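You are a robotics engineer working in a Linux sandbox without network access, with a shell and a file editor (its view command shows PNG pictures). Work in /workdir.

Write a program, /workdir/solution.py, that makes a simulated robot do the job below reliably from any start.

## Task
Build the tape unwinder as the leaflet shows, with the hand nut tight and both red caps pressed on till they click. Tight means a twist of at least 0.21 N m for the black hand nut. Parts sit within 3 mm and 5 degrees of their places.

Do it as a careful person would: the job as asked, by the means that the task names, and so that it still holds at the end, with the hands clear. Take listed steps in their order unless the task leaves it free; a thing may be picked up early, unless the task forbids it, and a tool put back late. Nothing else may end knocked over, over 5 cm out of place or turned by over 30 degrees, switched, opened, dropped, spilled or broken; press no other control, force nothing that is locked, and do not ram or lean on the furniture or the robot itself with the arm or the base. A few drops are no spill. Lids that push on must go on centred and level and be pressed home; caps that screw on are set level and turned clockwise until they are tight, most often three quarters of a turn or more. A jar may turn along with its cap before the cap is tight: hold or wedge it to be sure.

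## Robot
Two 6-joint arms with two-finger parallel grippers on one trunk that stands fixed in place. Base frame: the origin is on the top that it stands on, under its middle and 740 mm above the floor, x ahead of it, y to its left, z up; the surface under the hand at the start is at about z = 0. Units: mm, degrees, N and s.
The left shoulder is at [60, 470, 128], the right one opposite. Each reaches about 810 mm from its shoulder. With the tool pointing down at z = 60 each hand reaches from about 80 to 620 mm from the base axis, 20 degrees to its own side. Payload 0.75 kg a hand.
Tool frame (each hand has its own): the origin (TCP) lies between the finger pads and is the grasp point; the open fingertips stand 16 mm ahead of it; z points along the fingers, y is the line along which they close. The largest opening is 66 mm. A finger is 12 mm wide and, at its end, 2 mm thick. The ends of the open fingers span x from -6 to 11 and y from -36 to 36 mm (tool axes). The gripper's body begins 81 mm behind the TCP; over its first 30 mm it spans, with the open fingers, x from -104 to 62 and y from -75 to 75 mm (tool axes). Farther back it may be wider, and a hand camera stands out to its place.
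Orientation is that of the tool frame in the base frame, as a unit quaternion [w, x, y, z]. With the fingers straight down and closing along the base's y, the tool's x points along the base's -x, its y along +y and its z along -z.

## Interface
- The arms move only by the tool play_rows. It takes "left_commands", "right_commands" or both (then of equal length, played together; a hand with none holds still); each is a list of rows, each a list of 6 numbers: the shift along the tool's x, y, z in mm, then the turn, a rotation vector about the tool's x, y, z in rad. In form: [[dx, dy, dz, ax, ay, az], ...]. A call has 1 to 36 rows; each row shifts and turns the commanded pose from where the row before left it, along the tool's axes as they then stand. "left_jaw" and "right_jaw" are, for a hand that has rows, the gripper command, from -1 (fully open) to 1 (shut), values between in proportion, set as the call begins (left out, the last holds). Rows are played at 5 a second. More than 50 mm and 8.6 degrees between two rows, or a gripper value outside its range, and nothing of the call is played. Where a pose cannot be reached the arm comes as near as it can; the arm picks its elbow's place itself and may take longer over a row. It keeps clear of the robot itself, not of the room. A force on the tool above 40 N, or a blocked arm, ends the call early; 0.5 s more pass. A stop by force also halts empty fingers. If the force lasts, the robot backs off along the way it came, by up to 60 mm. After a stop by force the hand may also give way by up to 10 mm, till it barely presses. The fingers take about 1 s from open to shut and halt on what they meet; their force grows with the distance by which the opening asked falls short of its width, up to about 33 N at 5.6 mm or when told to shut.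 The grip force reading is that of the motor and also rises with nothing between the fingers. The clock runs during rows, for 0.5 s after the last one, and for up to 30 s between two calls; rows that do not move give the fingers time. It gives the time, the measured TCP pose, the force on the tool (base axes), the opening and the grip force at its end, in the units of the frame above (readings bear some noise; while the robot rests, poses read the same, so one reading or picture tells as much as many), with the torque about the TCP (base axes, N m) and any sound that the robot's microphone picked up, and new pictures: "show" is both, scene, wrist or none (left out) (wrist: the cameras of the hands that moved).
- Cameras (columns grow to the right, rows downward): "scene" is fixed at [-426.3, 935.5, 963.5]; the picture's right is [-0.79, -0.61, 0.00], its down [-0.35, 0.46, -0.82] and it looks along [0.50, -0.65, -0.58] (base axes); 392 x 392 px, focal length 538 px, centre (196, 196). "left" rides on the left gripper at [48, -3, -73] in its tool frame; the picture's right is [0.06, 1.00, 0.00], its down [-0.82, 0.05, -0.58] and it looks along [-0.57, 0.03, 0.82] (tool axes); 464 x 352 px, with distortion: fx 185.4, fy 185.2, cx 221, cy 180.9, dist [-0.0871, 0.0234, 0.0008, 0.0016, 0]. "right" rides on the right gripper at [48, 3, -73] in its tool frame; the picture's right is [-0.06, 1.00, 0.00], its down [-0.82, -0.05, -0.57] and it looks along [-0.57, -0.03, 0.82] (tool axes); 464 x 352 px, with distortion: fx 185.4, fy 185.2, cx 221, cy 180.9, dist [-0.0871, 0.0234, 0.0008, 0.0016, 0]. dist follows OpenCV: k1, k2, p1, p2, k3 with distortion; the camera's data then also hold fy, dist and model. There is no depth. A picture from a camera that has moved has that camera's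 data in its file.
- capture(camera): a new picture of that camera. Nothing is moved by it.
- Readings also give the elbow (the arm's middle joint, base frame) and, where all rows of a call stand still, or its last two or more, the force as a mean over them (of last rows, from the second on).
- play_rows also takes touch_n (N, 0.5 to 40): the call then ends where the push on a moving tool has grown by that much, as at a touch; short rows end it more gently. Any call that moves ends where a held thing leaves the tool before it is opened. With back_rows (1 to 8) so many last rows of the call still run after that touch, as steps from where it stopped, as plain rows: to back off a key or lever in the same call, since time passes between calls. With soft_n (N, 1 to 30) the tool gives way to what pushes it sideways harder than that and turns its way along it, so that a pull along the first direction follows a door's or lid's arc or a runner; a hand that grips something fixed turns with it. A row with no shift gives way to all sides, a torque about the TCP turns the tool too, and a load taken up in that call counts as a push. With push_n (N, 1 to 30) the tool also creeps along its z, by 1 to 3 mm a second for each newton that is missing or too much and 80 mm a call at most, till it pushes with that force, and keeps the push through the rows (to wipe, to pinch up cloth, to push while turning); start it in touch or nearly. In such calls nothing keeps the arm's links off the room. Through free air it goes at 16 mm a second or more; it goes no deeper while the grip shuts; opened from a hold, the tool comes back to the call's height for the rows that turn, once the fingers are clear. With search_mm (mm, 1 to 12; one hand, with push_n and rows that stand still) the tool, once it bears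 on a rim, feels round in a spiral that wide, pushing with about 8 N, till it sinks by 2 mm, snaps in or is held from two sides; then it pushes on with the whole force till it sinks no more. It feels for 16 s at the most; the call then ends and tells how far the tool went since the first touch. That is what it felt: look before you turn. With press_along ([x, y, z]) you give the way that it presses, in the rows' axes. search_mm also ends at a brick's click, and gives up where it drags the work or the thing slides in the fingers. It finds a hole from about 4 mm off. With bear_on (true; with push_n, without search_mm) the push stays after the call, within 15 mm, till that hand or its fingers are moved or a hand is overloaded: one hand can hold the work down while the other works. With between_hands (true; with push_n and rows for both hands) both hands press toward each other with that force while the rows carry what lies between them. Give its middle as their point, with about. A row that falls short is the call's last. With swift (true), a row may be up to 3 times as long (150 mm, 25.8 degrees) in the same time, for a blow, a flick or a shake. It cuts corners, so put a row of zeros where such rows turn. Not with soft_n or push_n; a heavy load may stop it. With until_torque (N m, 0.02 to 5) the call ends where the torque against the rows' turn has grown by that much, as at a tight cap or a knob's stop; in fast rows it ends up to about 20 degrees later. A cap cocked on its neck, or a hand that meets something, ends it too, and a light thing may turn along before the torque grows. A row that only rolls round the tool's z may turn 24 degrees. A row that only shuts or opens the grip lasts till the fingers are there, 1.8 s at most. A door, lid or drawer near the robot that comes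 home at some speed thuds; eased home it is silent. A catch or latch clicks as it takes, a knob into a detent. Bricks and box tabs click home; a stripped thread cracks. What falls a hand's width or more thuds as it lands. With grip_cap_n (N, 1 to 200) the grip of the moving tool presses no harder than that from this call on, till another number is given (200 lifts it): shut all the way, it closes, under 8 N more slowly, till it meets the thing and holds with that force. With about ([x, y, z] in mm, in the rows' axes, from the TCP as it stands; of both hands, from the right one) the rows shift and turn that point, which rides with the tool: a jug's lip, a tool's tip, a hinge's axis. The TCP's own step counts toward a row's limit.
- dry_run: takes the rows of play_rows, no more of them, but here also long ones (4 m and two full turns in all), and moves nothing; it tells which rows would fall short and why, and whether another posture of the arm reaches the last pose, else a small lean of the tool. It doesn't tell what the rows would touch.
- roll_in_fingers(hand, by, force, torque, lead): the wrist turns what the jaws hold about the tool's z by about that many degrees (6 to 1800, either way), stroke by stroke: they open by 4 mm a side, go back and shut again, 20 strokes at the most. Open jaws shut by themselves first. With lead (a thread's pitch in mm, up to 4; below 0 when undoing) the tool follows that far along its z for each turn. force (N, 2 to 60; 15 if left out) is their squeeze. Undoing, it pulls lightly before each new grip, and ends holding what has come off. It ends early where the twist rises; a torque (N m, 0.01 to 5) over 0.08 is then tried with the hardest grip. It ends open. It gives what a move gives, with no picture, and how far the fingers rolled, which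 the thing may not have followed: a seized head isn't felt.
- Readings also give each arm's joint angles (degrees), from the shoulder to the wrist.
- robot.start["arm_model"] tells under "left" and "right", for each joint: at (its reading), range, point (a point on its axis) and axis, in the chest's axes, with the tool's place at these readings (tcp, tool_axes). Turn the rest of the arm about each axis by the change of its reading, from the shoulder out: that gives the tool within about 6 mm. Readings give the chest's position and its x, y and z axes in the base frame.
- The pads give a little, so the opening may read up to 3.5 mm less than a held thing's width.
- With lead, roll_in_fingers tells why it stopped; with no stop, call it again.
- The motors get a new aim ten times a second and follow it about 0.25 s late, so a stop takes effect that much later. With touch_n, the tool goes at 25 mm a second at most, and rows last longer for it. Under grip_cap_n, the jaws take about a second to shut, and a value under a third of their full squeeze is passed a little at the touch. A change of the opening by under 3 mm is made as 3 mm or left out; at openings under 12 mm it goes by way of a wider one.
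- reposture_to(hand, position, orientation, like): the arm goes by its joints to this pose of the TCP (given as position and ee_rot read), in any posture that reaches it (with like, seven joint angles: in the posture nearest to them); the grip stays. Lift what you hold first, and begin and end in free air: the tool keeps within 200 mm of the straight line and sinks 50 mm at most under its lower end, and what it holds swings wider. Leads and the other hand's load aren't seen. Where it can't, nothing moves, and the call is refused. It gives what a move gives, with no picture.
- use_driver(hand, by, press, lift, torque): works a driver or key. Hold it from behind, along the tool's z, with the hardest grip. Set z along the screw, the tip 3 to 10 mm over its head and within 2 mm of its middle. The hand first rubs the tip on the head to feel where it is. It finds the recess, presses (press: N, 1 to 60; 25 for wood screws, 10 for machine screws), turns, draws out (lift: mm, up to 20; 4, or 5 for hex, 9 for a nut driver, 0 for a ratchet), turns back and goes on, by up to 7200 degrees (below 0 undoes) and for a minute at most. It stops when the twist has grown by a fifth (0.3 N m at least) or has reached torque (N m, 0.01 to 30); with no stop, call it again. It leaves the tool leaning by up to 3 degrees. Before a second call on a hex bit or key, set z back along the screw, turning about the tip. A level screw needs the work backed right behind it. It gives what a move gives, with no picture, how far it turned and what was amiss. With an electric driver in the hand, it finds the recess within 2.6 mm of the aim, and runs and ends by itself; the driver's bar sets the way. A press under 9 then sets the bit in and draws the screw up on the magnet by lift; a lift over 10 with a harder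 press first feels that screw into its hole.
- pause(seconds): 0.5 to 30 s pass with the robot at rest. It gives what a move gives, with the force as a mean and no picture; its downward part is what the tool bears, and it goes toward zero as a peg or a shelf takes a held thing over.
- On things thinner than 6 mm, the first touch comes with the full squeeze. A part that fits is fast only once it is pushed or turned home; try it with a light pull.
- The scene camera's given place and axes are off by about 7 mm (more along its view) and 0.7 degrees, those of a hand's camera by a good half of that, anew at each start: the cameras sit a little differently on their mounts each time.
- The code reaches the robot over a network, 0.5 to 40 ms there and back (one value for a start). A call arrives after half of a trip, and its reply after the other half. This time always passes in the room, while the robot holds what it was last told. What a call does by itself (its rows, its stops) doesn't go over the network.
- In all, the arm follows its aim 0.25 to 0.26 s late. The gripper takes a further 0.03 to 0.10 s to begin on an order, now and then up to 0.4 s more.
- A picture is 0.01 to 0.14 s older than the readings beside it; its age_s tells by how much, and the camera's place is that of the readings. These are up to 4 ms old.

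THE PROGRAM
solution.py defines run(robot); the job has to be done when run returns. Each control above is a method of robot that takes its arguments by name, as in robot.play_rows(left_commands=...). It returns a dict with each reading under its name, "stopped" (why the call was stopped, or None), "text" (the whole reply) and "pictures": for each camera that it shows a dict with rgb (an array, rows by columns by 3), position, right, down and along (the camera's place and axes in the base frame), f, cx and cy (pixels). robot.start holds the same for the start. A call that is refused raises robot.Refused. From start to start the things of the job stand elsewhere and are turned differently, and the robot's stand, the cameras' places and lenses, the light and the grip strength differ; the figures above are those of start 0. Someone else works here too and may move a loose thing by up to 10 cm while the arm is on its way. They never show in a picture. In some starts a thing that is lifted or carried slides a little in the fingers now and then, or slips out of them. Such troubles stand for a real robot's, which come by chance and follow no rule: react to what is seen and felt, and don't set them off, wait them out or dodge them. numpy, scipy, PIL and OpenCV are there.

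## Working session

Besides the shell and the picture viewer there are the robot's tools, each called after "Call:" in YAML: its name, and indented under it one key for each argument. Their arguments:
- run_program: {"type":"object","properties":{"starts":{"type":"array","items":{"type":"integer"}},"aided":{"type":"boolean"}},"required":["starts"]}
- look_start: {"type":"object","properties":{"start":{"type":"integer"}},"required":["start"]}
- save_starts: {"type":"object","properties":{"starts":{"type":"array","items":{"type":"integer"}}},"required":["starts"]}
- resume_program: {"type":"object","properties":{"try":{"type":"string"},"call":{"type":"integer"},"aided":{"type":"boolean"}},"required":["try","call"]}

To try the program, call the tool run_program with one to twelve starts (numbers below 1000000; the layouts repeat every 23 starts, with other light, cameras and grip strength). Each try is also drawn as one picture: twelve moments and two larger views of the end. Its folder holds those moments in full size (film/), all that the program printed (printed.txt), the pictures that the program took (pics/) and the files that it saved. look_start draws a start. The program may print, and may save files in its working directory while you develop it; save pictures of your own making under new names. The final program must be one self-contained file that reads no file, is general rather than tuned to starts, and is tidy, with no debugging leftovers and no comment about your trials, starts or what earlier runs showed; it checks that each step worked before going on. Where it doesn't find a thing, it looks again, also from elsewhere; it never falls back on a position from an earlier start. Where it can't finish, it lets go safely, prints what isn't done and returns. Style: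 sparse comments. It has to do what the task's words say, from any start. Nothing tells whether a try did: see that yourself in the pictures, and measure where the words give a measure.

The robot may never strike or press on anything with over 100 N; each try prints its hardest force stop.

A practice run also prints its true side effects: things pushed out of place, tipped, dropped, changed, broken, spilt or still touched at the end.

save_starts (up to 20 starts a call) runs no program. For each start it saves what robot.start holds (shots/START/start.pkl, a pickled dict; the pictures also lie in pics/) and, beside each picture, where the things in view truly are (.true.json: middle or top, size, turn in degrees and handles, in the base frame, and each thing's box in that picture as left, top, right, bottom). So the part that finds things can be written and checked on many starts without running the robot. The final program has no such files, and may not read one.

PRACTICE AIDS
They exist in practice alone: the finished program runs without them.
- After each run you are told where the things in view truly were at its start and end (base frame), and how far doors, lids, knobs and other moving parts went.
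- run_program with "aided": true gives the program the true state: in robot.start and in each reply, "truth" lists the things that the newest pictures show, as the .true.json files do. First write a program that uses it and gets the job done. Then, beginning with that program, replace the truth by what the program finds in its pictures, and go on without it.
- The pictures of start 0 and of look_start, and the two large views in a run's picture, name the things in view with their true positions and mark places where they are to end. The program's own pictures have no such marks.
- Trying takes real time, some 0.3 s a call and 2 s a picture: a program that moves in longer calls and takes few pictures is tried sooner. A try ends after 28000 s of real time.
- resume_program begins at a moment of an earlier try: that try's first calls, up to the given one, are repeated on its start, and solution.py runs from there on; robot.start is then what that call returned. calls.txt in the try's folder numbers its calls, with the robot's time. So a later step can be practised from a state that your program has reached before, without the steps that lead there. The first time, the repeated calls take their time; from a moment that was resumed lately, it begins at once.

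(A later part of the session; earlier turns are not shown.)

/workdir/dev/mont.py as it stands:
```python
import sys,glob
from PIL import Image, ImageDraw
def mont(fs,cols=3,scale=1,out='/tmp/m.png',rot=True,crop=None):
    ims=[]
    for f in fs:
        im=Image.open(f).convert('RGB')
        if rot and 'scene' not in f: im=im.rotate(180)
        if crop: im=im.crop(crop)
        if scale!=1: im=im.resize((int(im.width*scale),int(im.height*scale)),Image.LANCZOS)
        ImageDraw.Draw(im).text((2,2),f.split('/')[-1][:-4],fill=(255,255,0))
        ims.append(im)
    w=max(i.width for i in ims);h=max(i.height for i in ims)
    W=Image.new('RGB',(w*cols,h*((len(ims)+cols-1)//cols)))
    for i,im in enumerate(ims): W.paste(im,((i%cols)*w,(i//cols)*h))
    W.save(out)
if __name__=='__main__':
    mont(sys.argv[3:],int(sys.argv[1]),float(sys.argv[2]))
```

Call:
run_program:
  starts: [30,35,45,32,26,37,39,29,33,44,47,41]
  aided: true

```text
start 30: the program ran to its end; ended at 89 s after 39 calls; force stops 0; side effects: none; picture: runs/008_start30/film.png
truly, at the start (base frame, mm): unwinder base middle [275.0, 41.0, 55.0], turned -96.0 degrees; cork brake ring middle [176.0, 252.0, 6.0], turned 148.0 degrees; blue flange middle [340.0, 278.0, 22.0], turned -89.0 degrees; film roll middle [251.0, 442.0, 22.0], turned -74.0 degrees; black flange middle [544.0, -278.0, 13.0], turned -66.0 degrees; spacer collar middle [458.0, 215.0, 14.0], turned 179.0 degrees; guide roller middle [424.0, -130.0, 16.0], turned -55.0 degrees; guide roller middle [152.0, -198.0, 13.0], turned 97.0 degrees; black hand nut middle [410.0, -46.0, 9.0], turned -152.0 degrees; post cap middle [255.0, -279.0, 16.0], turned 98.0 degrees; post cap middle [267.0, -389.0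, 16.0], turned -83.0 degrees; roller kit board middle [327.0, -311.0, 4.0], turned -83.0 degrees; leaflet middle [600.0, 30.0, 133.0], turned -90.0 degrees; flange kit board middle [354.0, 320.0, 4.0], turned -92.0 degrees
truly, at the end (base frame, mm): unwinder base middle [275.0, 41.0, 55.0], turned -96.0 degrees; cork brake ring middle [176.0, 252.0, 6.0], turned 148.0 degrees; blue flange middle [340.0, 278.0, 22.0], turned -89.0 degrees; film roll middle [251.0, 442.0, 22.0], turned -74.0 degrees; black flange middle [544.0, -278.0, 13.0], turned -66.0 degrees; spacer collar middle [458.0, 215.0, 14.0], turned 179.0 degrees; guide roller middle [424.0, -130.0, 16.0], turned -55.0 degrees; guide roller middle [152.0, -198.0, 13.0], turned 97.0 degrees; black hand nut middle [410.0, -46.0, 9.0], turned -152.0 degrees; post cap middle [255.0, -279.0, 16.0], turned 98.0 degrees; post cap middle [267.0, -389.0, 16.0], turned -83.0 degrees; flange kit board middle [354.0, 320.0, 4.0], turned -92.0 degrees; roller kit board middle [327.0, -311.0, 4.0], turned -83.0 degrees; anti-static t-shirt middle [602.0, 472.0, 44.0], its own corners (two of the hem, then the upper outer ends) [[508.0, 464.0, 4.0], [613.0, 492.0, 2.0], [521.0, 343.0, 12.0], [532.0, 532.0, 1.0]], the middle of its top edge [712.0, 440.0, 5.0], 12% lying open

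start 35: the program ran to its end; ended at 87 s after 39 calls; force stops 0; side effects: none; picture: runs/008_start35/film.png
truly, at the start (base frame, mm): unwinder base middle [275.0, 92.0, 55.0], turned -95.0 degrees; cork brake ring middle [254.0, 494.0, 14.0], turned -95.0 degrees; blue flange middle [213.0, 316.0, 21.0], turned -155.0 degrees; film roll middle [380.0, 544.0, 21.0], turned 24.0 degrees; black flange middle [463.0, -296.0, 19.0], turned 34.0 degrees; spacer collar middle [392.0, 190.0, 6.0], turned -72.0 degrees; guide roller middle [239.0, -159.0, 24.0], turned 23.0 degrees; guide roller middle [286.0, -78.0, 13.0], turned -178.0 degrees; black hand nut middle [380.0, -46.0, 9.0], turned 110.0 degrees; post cap middle [185.0, -312.0, 9.0], turned -95.0 degrees; post cap middle [253.0, -314.0, 16.0], turned -92.0 degrees; roller kit board middle [326.0, -247.0, 4.0], turned -92.0 degrees; leaflet middle [614.0, 97.0, 133.0], turned -90.0 degrees; flange kit board middle [345.0, 390.0, 4.0], turned -90.0 degrees
truly, at the end (base frame, mm): unwinder base middle [275.0, 92.0, 55.0], turned -95.0 degrees; cork brake ring middle [254.0, 494.0, 14.0], turned -95.0 degrees; blue flange middle [213.0, 316.0, 21.0], turned -155.0 degrees; film roll middle [380.0, 544.0, 21.0], turned 24.0 degrees; black flange middle [463.0, -296.0, 19.0], turned 34.0 degrees; spacer collar middle [392.0, 190.0, 6.0], turned -72.0 degrees; guide roller middle [239.0, -159.0, 24.0], turned 23.0 degrees; guide roller middle [286.0, -78.0, 13.0], turned -178.0 degrees; black hand nut middle [380.0, -46.0, 9.0], turned 110.0 degrees; post cap middle [253.0, -314.0, 16.0], turned -92.0 degrees; flange kit board middle [345.0, 390.0, 4.0], turned -90.0 degrees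; roller kit board middle [326.0, -247.0, 4.0], turned -92.0 degrees; anti-static t-shirt middle [602.0, 522.0, 44.0], its own corners (two of the hem, then the upper outer ends) [[508.0, 514.0, 4.0], [613.0, 542.0, 2.0], [521.0, 393.0, 12.0], [532.0, 582.0, 1.0]], the middle of its top edge [712.0, 490.0, 5.0], 12% lying open

start 45: the program ran to its end; ended at 87 s after 39 calls; force stops 0; side effects: none; picture: runs/008_start45/film.png
truly, at the start (base frame, mm): unwinder base middle [317.0, -6.0, 55.0], turned -87.0 degrees; cork brake ring middle [50.0, 233.0, 6.0], turned -172.0 degrees; blue flange middle [330.0, 230.0, 22.0], turned 104.0 degrees; film roll middle [397.0, 506.0, 20.0], turned -176.0 degrees; black flange middle [321.0, -457.0, 14.0], turned 106.0 degrees; spacer collar middle [430.0, -81.0, 6.0], turned 122.0 degrees; guide roller middle [304.0, -161.0, 24.0], turned -148.0 degrees; guide roller middle [380.0, -162.0, 24.0], turned -149.0 degrees; black hand nut middle [191.0, -192.0, 13.0], turned -74.0 degrees; post cap middle [571.0, -318.0, 8.0], turned 94.0 degrees; post cap middle [257.0, -348.0, 16.0], turned -91.0 degrees; roller kit board middle [328.0, -279.0, 4.0], turned -91.0 degrees; flange kit board middle [345.0, 340.0, 4.0], turned -90.0 degrees; anti-static t-shirt middle [602.0, 473.0, 44.0], its own corners (two of the hem, then the upper outer ends) [[508.0, 464.0, 4.0], [613.0, 492.0, 2.0], [521.0, 343.0, 12.0], [532.0, 532.0, 1.0]], the middle of its top edge [712.0, 440.0, 5.0], 12% lying open
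truly, at the end (base frame, mm): unwinder base middle [317.0, -6.0, 55.0], turned -87.0 degrees; cork brake ring middle [50.0, 233.0, 6.0], turned -172.0 degrees; blue flange middle [330.0, 230.0, 22.0], turned 104.0 degrees; film roll middle [397.0, 506.0, 20.0], turned -176.0 degrees; black flange middle [321.0, -457.0, 14.0], turned 106.0 degrees; spacer collar middle [430.0, -81.0, 6.0], turned 122.0 degrees; guide roller middle [304.0, -161.0, 24.0], turned -148.0 degrees; guide roller middle [380.0, -162.0, 24.0], turned -149.0 degrees; black hand nut middle [191.0, -192.0, 13.0], turned -74.0 degrees; post cap middle [571.0, -318.0, 8.0], turned 94.0 degrees; post cap middle [257.0, -348.0, 16.0], turned -91.0 degrees; flange kit board middle [345.0, 340.0, 4.0], turned -90.0 degrees; roller kit board middle [328.0, -279.0, 4.0], turned -91.0 degrees; anti-static t-shirt middle [602.0, 473.0, 44.0], its own corners (two of the hem, then the upper outer ends) [[508.0, 464.0, 4.0], [613.0, 492.0, 2.0], [521.0, 343.0, 12.0], [532.0, 532.0, 1.0]], the middle of its top edge [712.0, 440.0, 5.0], 12% lying open

start 32: the program ran to its end; ended at 87 s after 39 calls; force stops 0; side effects: none; picture: runs/008_start32/film.png
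truly, at the start (base frame, mm): unwinder base middle [290.0, 22.0, 55.0], turned -90.0 degrees; cork brake ring middle [205.0, 369.0, 14.0], turned 107.0 degrees; blue flange middle [254.0, 228.0, 22.0], turned 84.0 degrees; film roll middle [336.0, 489.0, 23.0], turned 9.0 degrees; black flange middle [392.0, -253.0, 21.0], turned 83.0 degrees; spacer collar middle [398.0, 133.0, 6.0], turned -7.0 degrees; guide roller middle [218.0, -207.0, 24.0], turned -87.0 degrees; guide roller middle [324.0, -110.0, 13.0], turned 179.0 degrees; black hand nut middle [451.0, 29.0, 9.0], turned -100.0 degrees; post cap middle [429.0, -385.0, 16.0], turned -57.0 degrees; post cap middle [264.0, -340.0, 16.0], turned -93.0 degrees; roller kit board middle [338.0, -274.0, 4.0], turned -93.0 degrees; leaflet middle [600.0, 30.0, 133.0], turned -90.0 degrees; flange kit board middle [332.0, 352.0, 4.0], turned -78.0 degrees
truly, at the end (base frame, mm): unwinder base middle [290.0, 22.0, 55.0], turned -90.0 degrees; cork brake ring middle [205.0, 369.0, 14.0], turned 107.0 degrees; blue flange middle [254.0, 228.0, 22.0], turned 84.0 degrees; film roll middle [336.0, 489.0, 23.0], turned 9.0 degrees; black flange middle [392.0, -253.0, 21.0], turned 83.0 degrees; spacer collar middle [398.0, 133.0, 6.0], turned -7.0 degrees; guide roller middle [218.0, -207.0, 24.0], turned -87.0 degrees; guide roller middle [324.0, -110.0, 13.0], turned 179.0 degrees; black hand nut middle [451.0, 29.0, 9.0], turned -100.0 degrees; post cap middle [429.0, -385.0, 16.0], turned -57.0 degrees; post cap middle [264.0, -340.0, 16.0], turned -93.0 degrees; flange kit board middle [332.0, 352.0, 4.0], turned -78.0 degrees; roller kit board middle [338.0, -274.0, 4.0], turned -93.0 degrees; anti-static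 t-shirt middle [602.0, 472.0, 44.0], its own corners (two of the hem, then the upper outer ends) [[508.0, 464.0, 4.0], [613.0, 492.0, 2.0], [521.0, 343.0, 12.0], [532.0, 532.0, 1.0]], the middle of its top edge [712.0, 440.0, 5.0], 12% lying open

start 26: the program ran to its end; ended at 87 s after 39 calls; force stops 0; side effects: none; picture: runs/008_start26/film.png
truly, at the start (base frame, mm): unwinder base middle [261.0, -3.0, 55.0], turned -101.0 degrees; cork brake ring middle [239.0, 432.0, 14.0], turned 118.0 degrees; blue flange middle [235.0, 221.0, 22.0], turned 143.0 degrees; film roll middle [401.0, 418.0, 23.0], turned 88.0 degrees; black flange middle [347.0, -357.0, 21.0], turned 109.0 degrees; spacer collar middle [345.0, 149.0, 11.0], turned 104.0 degrees; guide roller middle [453.0, -70.0, 16.0], turned 135.0 degrees; guide roller middle [330.0, -171.0, 24.0], turned 2.0 degrees; black hand nut middle [238.0, -249.0, 17.0], turned -178.0 degrees; post cap middle [450.0, -351.0, 16.0], turned -163.0 degrees; post cap middle [253.0, -378.0, 16.0], turned -85.0 degrees; roller kit board middle [317.0, -302.0, 4.0], turned -85.0 degrees; anti-static t-shirt middle [602.0, 473.0, 44.0], its own corners (two of the hem, then the upper outer ends) [[508.0, 464.0, 4.0], [613.0, 492.0, 2.0], [521.0, 343.0, 12.0], [532.0, 532.0, 1.0]], the middle of its top edge [712.0, 440.0, 5.0], 12% lying open; flange kit board middle [315.0, 304.0, 4.0], turned -99.0 degrees; leaflet middle [596.0, 31.0, 133.0], turned -89.0 degrees
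truly, at the end (base frame, mm): unwinder base middle [261.0, -3.0, 55.0], turned -101.0 degrees; cork brake ring middle [239.0, 432.0, 14.0], turned 118.0 degrees; blue flange middle [235.0, 221.0, 22.0], turned 143.0 degrees; film roll middle [401.0, 418.0, 23.0], turned 88.0 degrees; black flange middle [347.0, -357.0, 21.0], turned 109.0 degrees; spacer collar middle [345.0, 149.0, 11.0], turned 104.0 degrees; guide roller middle [453.0, -70.0, 16.0], turned 135.0 degrees; guide roller middle [330.0, -171.0, 24.0], turned 2.0 degrees; black hand nut middle [238.0, -249.0, 17.0], turned -178.0 degrees; post cap middle [450.0, -351.0, 16.0], turned -163.0 degrees; post cap middle [253.0, -378.0, 16.0], turned -85.0 degrees; flange kit board middle [315.0, 304.0, 4.0], turned -99.0 degrees; roller kit board middle [317.0, -302.0, 4.0], turned -85.0 degrees; anti-static t-shirt middle [602.0, 473.0, 44.0], its own corners (two of the hem, then the upper outer ends) [[508.0, 464.0, 4.0], [613.0, 492.0, 2.0], [521.0, 343.0, 12.0], [532.0, 532.0, 1.0]], the middle of its top edge [712.0, 440.0, 5.0], 12% lying open

start 37: the program ran to its end; ended at 88 s after 39 calls; force stops 0; side effects: none; picture: runs/008_start37/film.png
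truly, at the start (base frame, mm): unwinder base middle [256.0, 68.0, 55.0], turned -93.0 degrees; cork brake ring middle [381.0, 221.0, 11.0], turned -76.0 degrees; blue flange middle [221.0, 268.0, 22.0], turned 95.0 degrees; film roll middle [362.0, 446.0, 23.0], turned -89.0 degrees; black flange middle [344.0, -388.0, 21.0], turned 48.0 degrees; spacer collar middle [309.0, 554.0, 6.0], turned -74.0 degrees; guide roller middle [407.0, 48.0, 16.0], turned -102.0 degrees; guide roller middle [122.0, -37.0, 16.0], turned 128.0 degrees; black hand nut middle [358.0, -128.0, 17.0], turned 161.0 degrees; post cap middle [462.0, -210.0, 8.0], turned 84.0 degrees; post cap middle [202.0, -320.0, 16.0], turned -94.0 degrees; leaflet middle [550.0, 77.0, 133.0], turned -90.0 degrees; roller kit board middle [277.0, -255.0, 4.0], turned -94.0 degrees; flange kit board middle [301.0, 375.0, 4.0], turned -89.0 degrees
truly, at the end (base frame, mm): unwinder base middle [256.0, 68.0, 55.0], turned -93.0 degrees; cork brake ring middle [381.0, 221.0, 11.0], turned -76.0 degrees; blue flange middle [221.0, 268.0, 22.0], turned 95.0 degrees; film roll middle [362.0, 446.0, 23.0], turned -89.0 degrees; black flange middle [344.0, -388.0, 21.0], turned 48.0 degrees; spacer collar middle [309.0, 554.0, 6.0], turned -74.0 degrees; guide roller middle [407.0, 48.0, 16.0], turned -102.0 degrees; guide roller middle [122.0, -37.0, 16.0], turned 128.0 degrees; black hand nut middle [358.0, -128.0, 17.0], turned 161.0 degrees; post cap middle [462.0, -210.0, 8.0], turned 84.0 degrees; post cap middle [202.0, -320.0, 16.0], turned -94.0 degrees; flange kit board middle [301.0, 375.0, 4.0], turned -89.0 degrees; anti-static t-shirt middle [552.0, 522.0, 44.0], its own corners (two of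 the hem, then the upper outer ends) [[458.0, 514.0, 4.0], [563.0, 542.0, 2.0], [471.0, 393.0, 12.0], [482.0, 582.0, 1.0]], the middle of its top edge [662.0, 490.0, 5.0], 12% lying open; roller kit board middle [277.0, -255.0, 4.0], turned -94.0 degrees

start 39: the program ran to its end; ended at 87 s after 39 calls; force stops 0; side effects: none; picture: runs/008_start39/film.png
truly, at the start (base frame, mm): unwinder base middle [321.0, -93.0, 55.0], turned -84.0 degrees; cork brake ring middle [439.0, 222.0, 14.0], turned -168.0 degrees; blue flange middle [141.0, 227.0, 14.0], turned 11.0 degrees; film roll middle [424.0, 387.0, 22.0], turned 77.0 degrees; black flange middle [376.0, -540.0, 20.0], turned 113.0 degrees; spacer collar middle [199.0, 408.0, 6.0], turned 93.0 degrees; guide roller middle [214.0, 51.0, 16.0], turned -55.0 degrees; guide roller middle [227.0, -305.0, 24.0], turned -54.0 degrees; black hand nut middle [361.0, -297.0, 17.0], turned -45.0 degrees; post cap middle [480.0, -369.0, 8.0], turned 178.0 degrees; post cap middle [251.0, -467.0, 16.0], turned -90.0 degrees; roller kit board middle [321.0, -396.0, 4.0], turned -90.0 degrees; flange kit board middle [346.0, 233.0, 4.0], turned -89.0 degrees; anti-static t-shirt middle [602.0, 372.0, 44.0], its own corners (two of the hem, then the upper outer ends) [[508.0, 364.0, 4.0], [613.0, 392.0, 2.0], [521.0, 243.0, 12.0], [532.0, 432.0, 1.0]], the middle of its top edge [712.0, 340.0, 5.0], 12% lying open
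truly, at the end (base frame, mm): unwinder base middle [321.0, -93.0, 55.0], turned -84.0 degrees; cork brake ring middle [439.0, 222.0, 14.0], turned -168.0 degrees; blue flange middle [141.0, 227.0, 14.0], turned 11.0 degrees; film roll middle [424.0, 387.0, 22.0], turned 77.0 degrees; black flange middle [376.0, -540.0, 20.0], turned 113.0 degrees; spacer collar middle [199.0, 408.0, 6.0], turned 93.0 degrees; guide roller middle [214.0, 51.0, 16.0], turned -55.0 degrees; guide roller middle [227.0, -305.0, 24.0], turned -54.0 degrees; black hand nut middle [361.0, -297.0, 17.0], turned -45.0 degrees; post cap middle [480.0, -369.0, 8.0], turned 178.0 degrees; post cap middle [251.0, -467.0, 16.0], turned -90.0 degrees; roller kit board middle [321.0, -396.0, 4.0], turned -90.0 degrees; flange kit board middle [346.0, 233.0, 4.0], turned -89.0 degrees; anti-static t-shirt middle [602.0, 372.0, 44.0], its own corners (two of the hem, then the upper outer ends) [[508.0, 364.0, 4.0], [613.0, 392.0, 2.0], [521.0, 243.0, 12.0], [532.0, 432.0, 1.0]], the middle of its top edge [712.0, 340.0, 5.0], 12% lying open

start 29: the program ran to its end; ended at 87 s after 39 calls; force stops 0; side effects: none; picture: runs/008_start29/film.png
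truly, at the start (base frame, mm): unwinder base middle [290.0, 30.0, 55.0], turned -90.0 degrees; cork brake ring middle [259.0, 245.0, 14.0], turned -151.0 degrees; blue flange middle [393.0, 249.0, 22.0], turned 163.0 degrees; film roll middle [406.0, 417.0, 23.0], turned -92.0 degrees; black flange middle [381.0, -388.0, 21.0], turned 143.0 degrees; spacer collar middle [46.0, 284.0, 6.0], turned -86.0 degrees; guide roller middle [115.0, -81.0, 16.0], turned -78.0 degrees; guide roller middle [184.0, -36.0, 16.0], turned -165.0 degrees; black hand nut middle [429.0, -92.0, 9.0], turned -42.0 degrees; post cap middle [198.0, -421.0, 9.0], turned -84.0 degrees; post cap middle [275.0, -350.0, 16.0], turned -90.0 degrees; roller kit board middle [345.0, -280.0, 4.0], turned -90.0 degrees; leaflet middle [597.0, 39.0, 133.0], turned -92.0 degrees; flange kit board middle [341.0, 350.0, 4.0], turned -92.0 degrees
truly, at the end (base frame, mm): unwinder base middle [290.0, 30.0, 55.0], turned -90.0 degrees; cork brake ring middle [259.0, 245.0, 14.0], turned -151.0 degrees; blue flange middle [393.0, 249.0, 22.0], turned 163.0 degrees; film roll middle [406.0, 417.0, 23.0], turned -92.0 degrees; black flange middle [381.0, -388.0, 21.0], turned 143.0 degrees; spacer collar middle [46.0, 284.0, 6.0], turned -86.0 degrees; guide roller middle [115.0, -81.0, 16.0], turned -78.0 degrees; guide roller middle [184.0, -36.0, 16.0], turned -165.0 degrees; black hand nut middle [429.0, -92.0, 9.0], turned -42.0 degrees; post cap middle [198.0, -421.0, 9.0], turned -84.0 degrees; post cap middle [275.0, -350.0, 16.0], turned -90.0 degrees; flange kit board middle [341.0, 350.0, 4.0], turned -92.0 degrees; roller kit board middle [345.0, -280.0, 4.0], turned -90.0 degrees; anti-static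 t-shirt middle [602.0, 472.0, 44.0], its own corners (two of the hem, then the upper outer ends) [[508.0, 464.0, 4.0], [613.0, 492.0, 2.0], [521.0, 343.0, 12.0], [532.0, 532.0, 1.0]], the middle of its top edge [712.0, 440.0, 5.0], 12% lying open

start 33: the program ran to its end; ended at 88 s after 39 calls; force stops 0; side effects: none; picture: runs/008_start33/film.png
truly, at the start (base frame, mm): unwinder base middle [203.0, 59.0, 55.0], turned -77.0 degrees; cork brake ring middle [199.0, 569.0, 6.0], turned -168.0 degrees; blue flange middle [171.0, 284.0, 22.0], turned -21.0 degrees; film roll middle [373.0, 474.0, 23.0], turned 19.0 degrees; black flange middle [349.0, -409.0, 21.0], turned 45.0 degrees; spacer collar middle [336.0, 321.0, 14.0], turned -70.0 degrees; guide roller middle [372.0, -212.0, 24.0], turned -22.0 degrees; guide roller middle [174.0, -142.0, 24.0], turned -41.0 degrees; black hand nut middle [365.0, -48.0, 9.0], turned -7.0 degrees; post cap middle [504.0, -157.0, 8.0], turned 84.0 degrees; post cap middle [202.0, -329.0, 16.0], turned -95.0 degrees; roller kit board middle [277.0, -265.0, 4.0], turned -95.0 degrees; leaflet middle [561.0, 100.0, 133.0], turned -89.0 degrees; flange kit board middle [296.0, 375.0, 4.0], turned -90.0 degrees
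truly, at the end (base frame, mm): unwinder base middle [203.0, 59.0, 55.0], turned -77.0 degrees; cork brake ring middle [199.0, 569.0, 6.0], turned -168.0 degrees; blue flange middle [171.0, 284.0, 22.0], turned -21.0 degrees; film roll middle [373.0, 474.0, 23.0], turned 19.0 degrees; black flange middle [349.0, -409.0, 21.0], turned 45.0 degrees; spacer collar middle [336.0, 321.0, 14.0], turned -70.0 degrees; guide roller middle [372.0, -212.0, 24.0], turned -22.0 degrees; guide roller middle [174.0, -142.0, 24.0], turned -41.0 degrees; black hand nut middle [365.0, -48.0, 9.0], turned -7.0 degrees; post cap middle [202.0, -329.0, 16.0], turned -95.0 degrees; flange kit board middle [296.0, 375.0, 4.0], turned -90.0 degrees; anti-static t-shirt middle [552.0, 522.0, 44.0], its own corners (two of the hem, then the upper outer ends) [[458.0, 514.0, 4.0], [563.0, 542.0, 2.0], [471.0, 393.0, 12.0], [482.0, 582.0, 1.0]], the middle of its top edge [662.0, 490.0, 5.0], 12% lying open; roller kit board middle [277.0, -265.0, 4.0], turned -95.0 degrees

start 44: the program ran to its end; ended at 87 s after 39 calls; force stops 0; side effects: none; picture: runs/008_start44/film.png
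truly, at the start (base frame, mm): unwinder base middle [303.0, -86.0, 55.0], turned -87.0 degrees; cork brake ring middle [453.0, -14.0, 6.0], turned 2.0 degrees; blue flange middle [213.0, 349.0, 22.0], turned 7.0 degrees; film roll middle [180.0, 169.0, 20.0], turned -143.0 degrees; black flange middle [434.0, -455.0, 21.0], turned -79.0 degrees; spacer collar middle [355.0, 198.0, 14.0], turned 74.0 degrees; guide roller middle [187.0, -321.0, 13.0], turned -86.0 degrees; guide roller middle [154.0, -135.0, 16.0], turned -100.0 degrees; black hand nut middle [153.0, -243.0, 9.0], turned 103.0 degrees; post cap middle [467.0, -307.0, 16.0], turned 7.0 degrees; post cap middle [281.0, -489.0, 16.0], turned -90.0 degrees; roller kit board middle [350.0, -419.0, 4.0], turned -90.0 degrees; flange kit board middle [334.0, 271.0, 4.0], turned -86.0 degrees; anti-static t-shirt middle [602.0, 372.0, 44.0], its own corners (two of the hem, then the upper outer ends) [[508.0, 364.0, 4.0], [613.0, 392.0, 2.0], [521.0, 243.0, 12.0], [532.0, 432.0, 1.0]], the middle of its top edge [712.0, 340.0, 5.0], 12% lying open
truly, at the end (base frame, mm): unwinder base middle [303.0, -86.0, 55.0], turned -87.0 degrees; cork brake ring middle [453.0, -14.0, 6.0], turned 2.0 degrees; blue flange middle [213.0, 349.0, 22.0], turned 7.0 degrees; film roll middle [180.0, 169.0, 20.0], turned -143.0 degrees; black flange middle [434.0, -455.0, 21.0], turned -79.0 degrees; spacer collar middle [355.0, 198.0, 14.0], turned 74.0 degrees; guide roller middle [187.0, -321.0, 13.0], turned -86.0 degrees; guide roller middle [154.0, -135.0, 16.0], turned -100.0 degrees; black hand nut middle [153.0, -243.0, 9.0], turned 103.0 degrees; post cap middle [467.0, -307.0, 16.0], turned 7.0 degrees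; post cap middle [281.0, -489.0, 16.0], turned -90.0 degrees; roller kit board middle [350.0, -419.0, 4.0], turned -90.0 degrees; flange kit board middle [334.0, 271.0, 4.0], turned -86.0 degrees; anti-static t-shirt middle [602.0, 372.0, 44.0], its own corners (two of the hem, then the upper outer ends) [[508.0, 364.0, 4.0], [613.0, 392.0, 2.0], [521.0, 243.0, 12.0], [532.0, 432.0, 1.0]], the middle of its top edge [712.0, 340.0, 5.0], 12% lying open

start 47: the program ran to its end; ended at 88 s after 39 calls; force stops 0; side effects: none; picture: runs/008_start47/film.png
truly, at the start (base frame, mm): unwinder base middle [274.0, 73.0, 55.0], turned -96.0 degrees; cork brake ring middle [214.0, 519.0, 14.0], turned -151.0 degrees; blue flange middle [212.0, 312.0, 22.0], turned 71.0 degrees; film roll middle [368.0, 526.0, 23.0], turned 61.0 degrees; black flange middle [467.0, -324.0, 21.0], turned 39.0 degrees; spacer collar middle [397.0, 308.0, 14.0], turned -104.0 degrees; guide roller middle [390.0, 127.0, 16.0], turned 126.0 degrees; guide roller middle [290.0, -85.0, 24.0], turned 123.0 degrees; black hand nut middle [417.0, -27.0, 9.0], turned -8.0 degrees; post cap middle [179.0, -180.0, 8.0], turned 161.0 degrees; post cap middle [281.0, -292.0, 16.0], turned -89.0 degrees; roller kit board middle [350.0, -221.0, 4.0], turned -89.0 degrees; leaflet middle [606.0, 83.0, 133.0], turned -88.0 degrees; flange kit board middle [310.0, 422.0, 4.0], turned -89.0 degrees
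truly, at the end (base frame, mm): unwinder base middle [274.0, 73.0, 55.0], turned -96.0 degrees; cork brake ring middle [214.0, 519.0, 14.0], turned -151.0 degrees; blue flange middle [212.0, 312.0, 22.0], turned 71.0 degrees; film roll middle [368.0, 526.0, 23.0], turned 61.0 degrees; black flange middle [467.0, -324.0, 21.0], turned 39.0 degrees; spacer collar middle [397.0, 308.0, 14.0], turned -104.0 degrees; guide roller middle [390.0, 127.0, 16.0], turned 126.0 degrees; guide roller middle [290.0, -85.0, 24.0], turned 123.0 degrees; black hand nut middle [417.0, -27.0, 9.0], turned -8.0 degrees; post cap middle [179.0, -180.0, 8.0], turned 161.0 degrees; post cap middle [281.0, -292.0, 16.0], turned -89.0 degrees; flange kit board middle [310.0, 422.0, 4.0], turned -89.0 degrees; roller kit board middle [350.0, -221.0, 4.0], turned -89.0 degrees; anti-static t-shirt middle [602.0, 522.0, 44.0], its own corners (two of the hem, then the upper outer ends) [[508.0, 514.0, 4.0], [613.0, 542.0, 2.0], [521.0, 393.0, 12.0], [532.0, 582.0, 1.0]], the middle of its top edge [712.0, 490.0, 5.0], 12% lying open

start 41: the program ran to its end; ended at 88 s after 39 calls; force stops 0; side effects: none; picture: runs/008_start41/film.png
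truly, at the start (base frame, mm): unwinder base middle [252.0, 44.0, 55.0], turned -115.0 degrees; cork brake ring middle [212.0, 396.0, 14.0], turned -171.0 degrees; blue flange middle [219.0, 266.0, 22.0], turned -152.0 degrees; film roll middle [363.0, 446.0, 23.0], turned 116.0 degrees; black flange middle [407.0, -289.0, 21.0], turned 9.0 degrees; spacer collar middle [373.0, 269.0, 14.0], turned 60.0 degrees; guide roller middle [404.0, -98.0, 16.0], turned 86.0 degrees; guide roller middle [284.0, -107.0, 13.0], turned 178.0 degrees; black hand nut middle [421.0, -50.0, 9.0], turned 3.0 degrees; post cap middle [272.0, -493.0, 8.0], turned -107.0 degrees; post cap middle [269.0, -349.0, 16.0], turned -89.0 degrees; roller kit board middle [338.0, -278.0, 4.0], turned -89.0 degrees; leaflet middle [599.0, 70.0, 133.0], turned -89.0 degrees; flange kit board middle [324.0, 339.0, 4.0], turned -89.0 degrees
truly, at the end (base frame, mm): unwinder base middle [252.0, 44.0, 55.0], turned -115.0 degrees; cork brake ring middle [212.0, 396.0, 14.0], turned -171.0 degrees; blue flange middle [219.0, 266.0, 22.0], turned -152.0 degrees; film roll middle [363.0, 446.0, 23.0], turned 116.0 degrees; black flange middle [407.0, -289.0, 21.0], turned 9.0 degrees; spacer collar middle [373.0, 269.0, 14.0], turned 60.0 degrees; guide roller middle [404.0, -98.0, 16.0], turned 86.0 degrees; guide roller middle [284.0, -107.0, 13.0], turned 178.0 degrees; black hand nut middle [421.0, -50.0, 9.0], turned 3.0 degrees; post cap middle [272.0, -493.0, 8.0], turned -107.0 degrees; post cap middle [269.0, -349.0, 16.0], turned -89.0 degrees; flange kit board middle [324.0, 339.0, 4.0], turned -89.0 degrees; roller kit board middle [338.0, -278.0, 4.0], turned -89.0 degrees; anti-static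 t-shirt middle [602.0, 472.0, 44.0], its own corners (two of the hem, then the upper outer ends) [[508.0, 464.0, 4.0], [613.0, 492.0, 2.0], [521.0, 343.0, 12.0], [532.0, 532.0, 1.0]], the middle of its top edge [712.0, 440.0, 5.0], 12% lying open
```

```bash
cd /workdir; python3 dev/mont.py 6 0.65 $(ls runs/008_start35/pics/*left.png | tail -n 18) $(ls runs/008_start35/pics/*right.png | tail -n 18)
```

```text
(no output)
```

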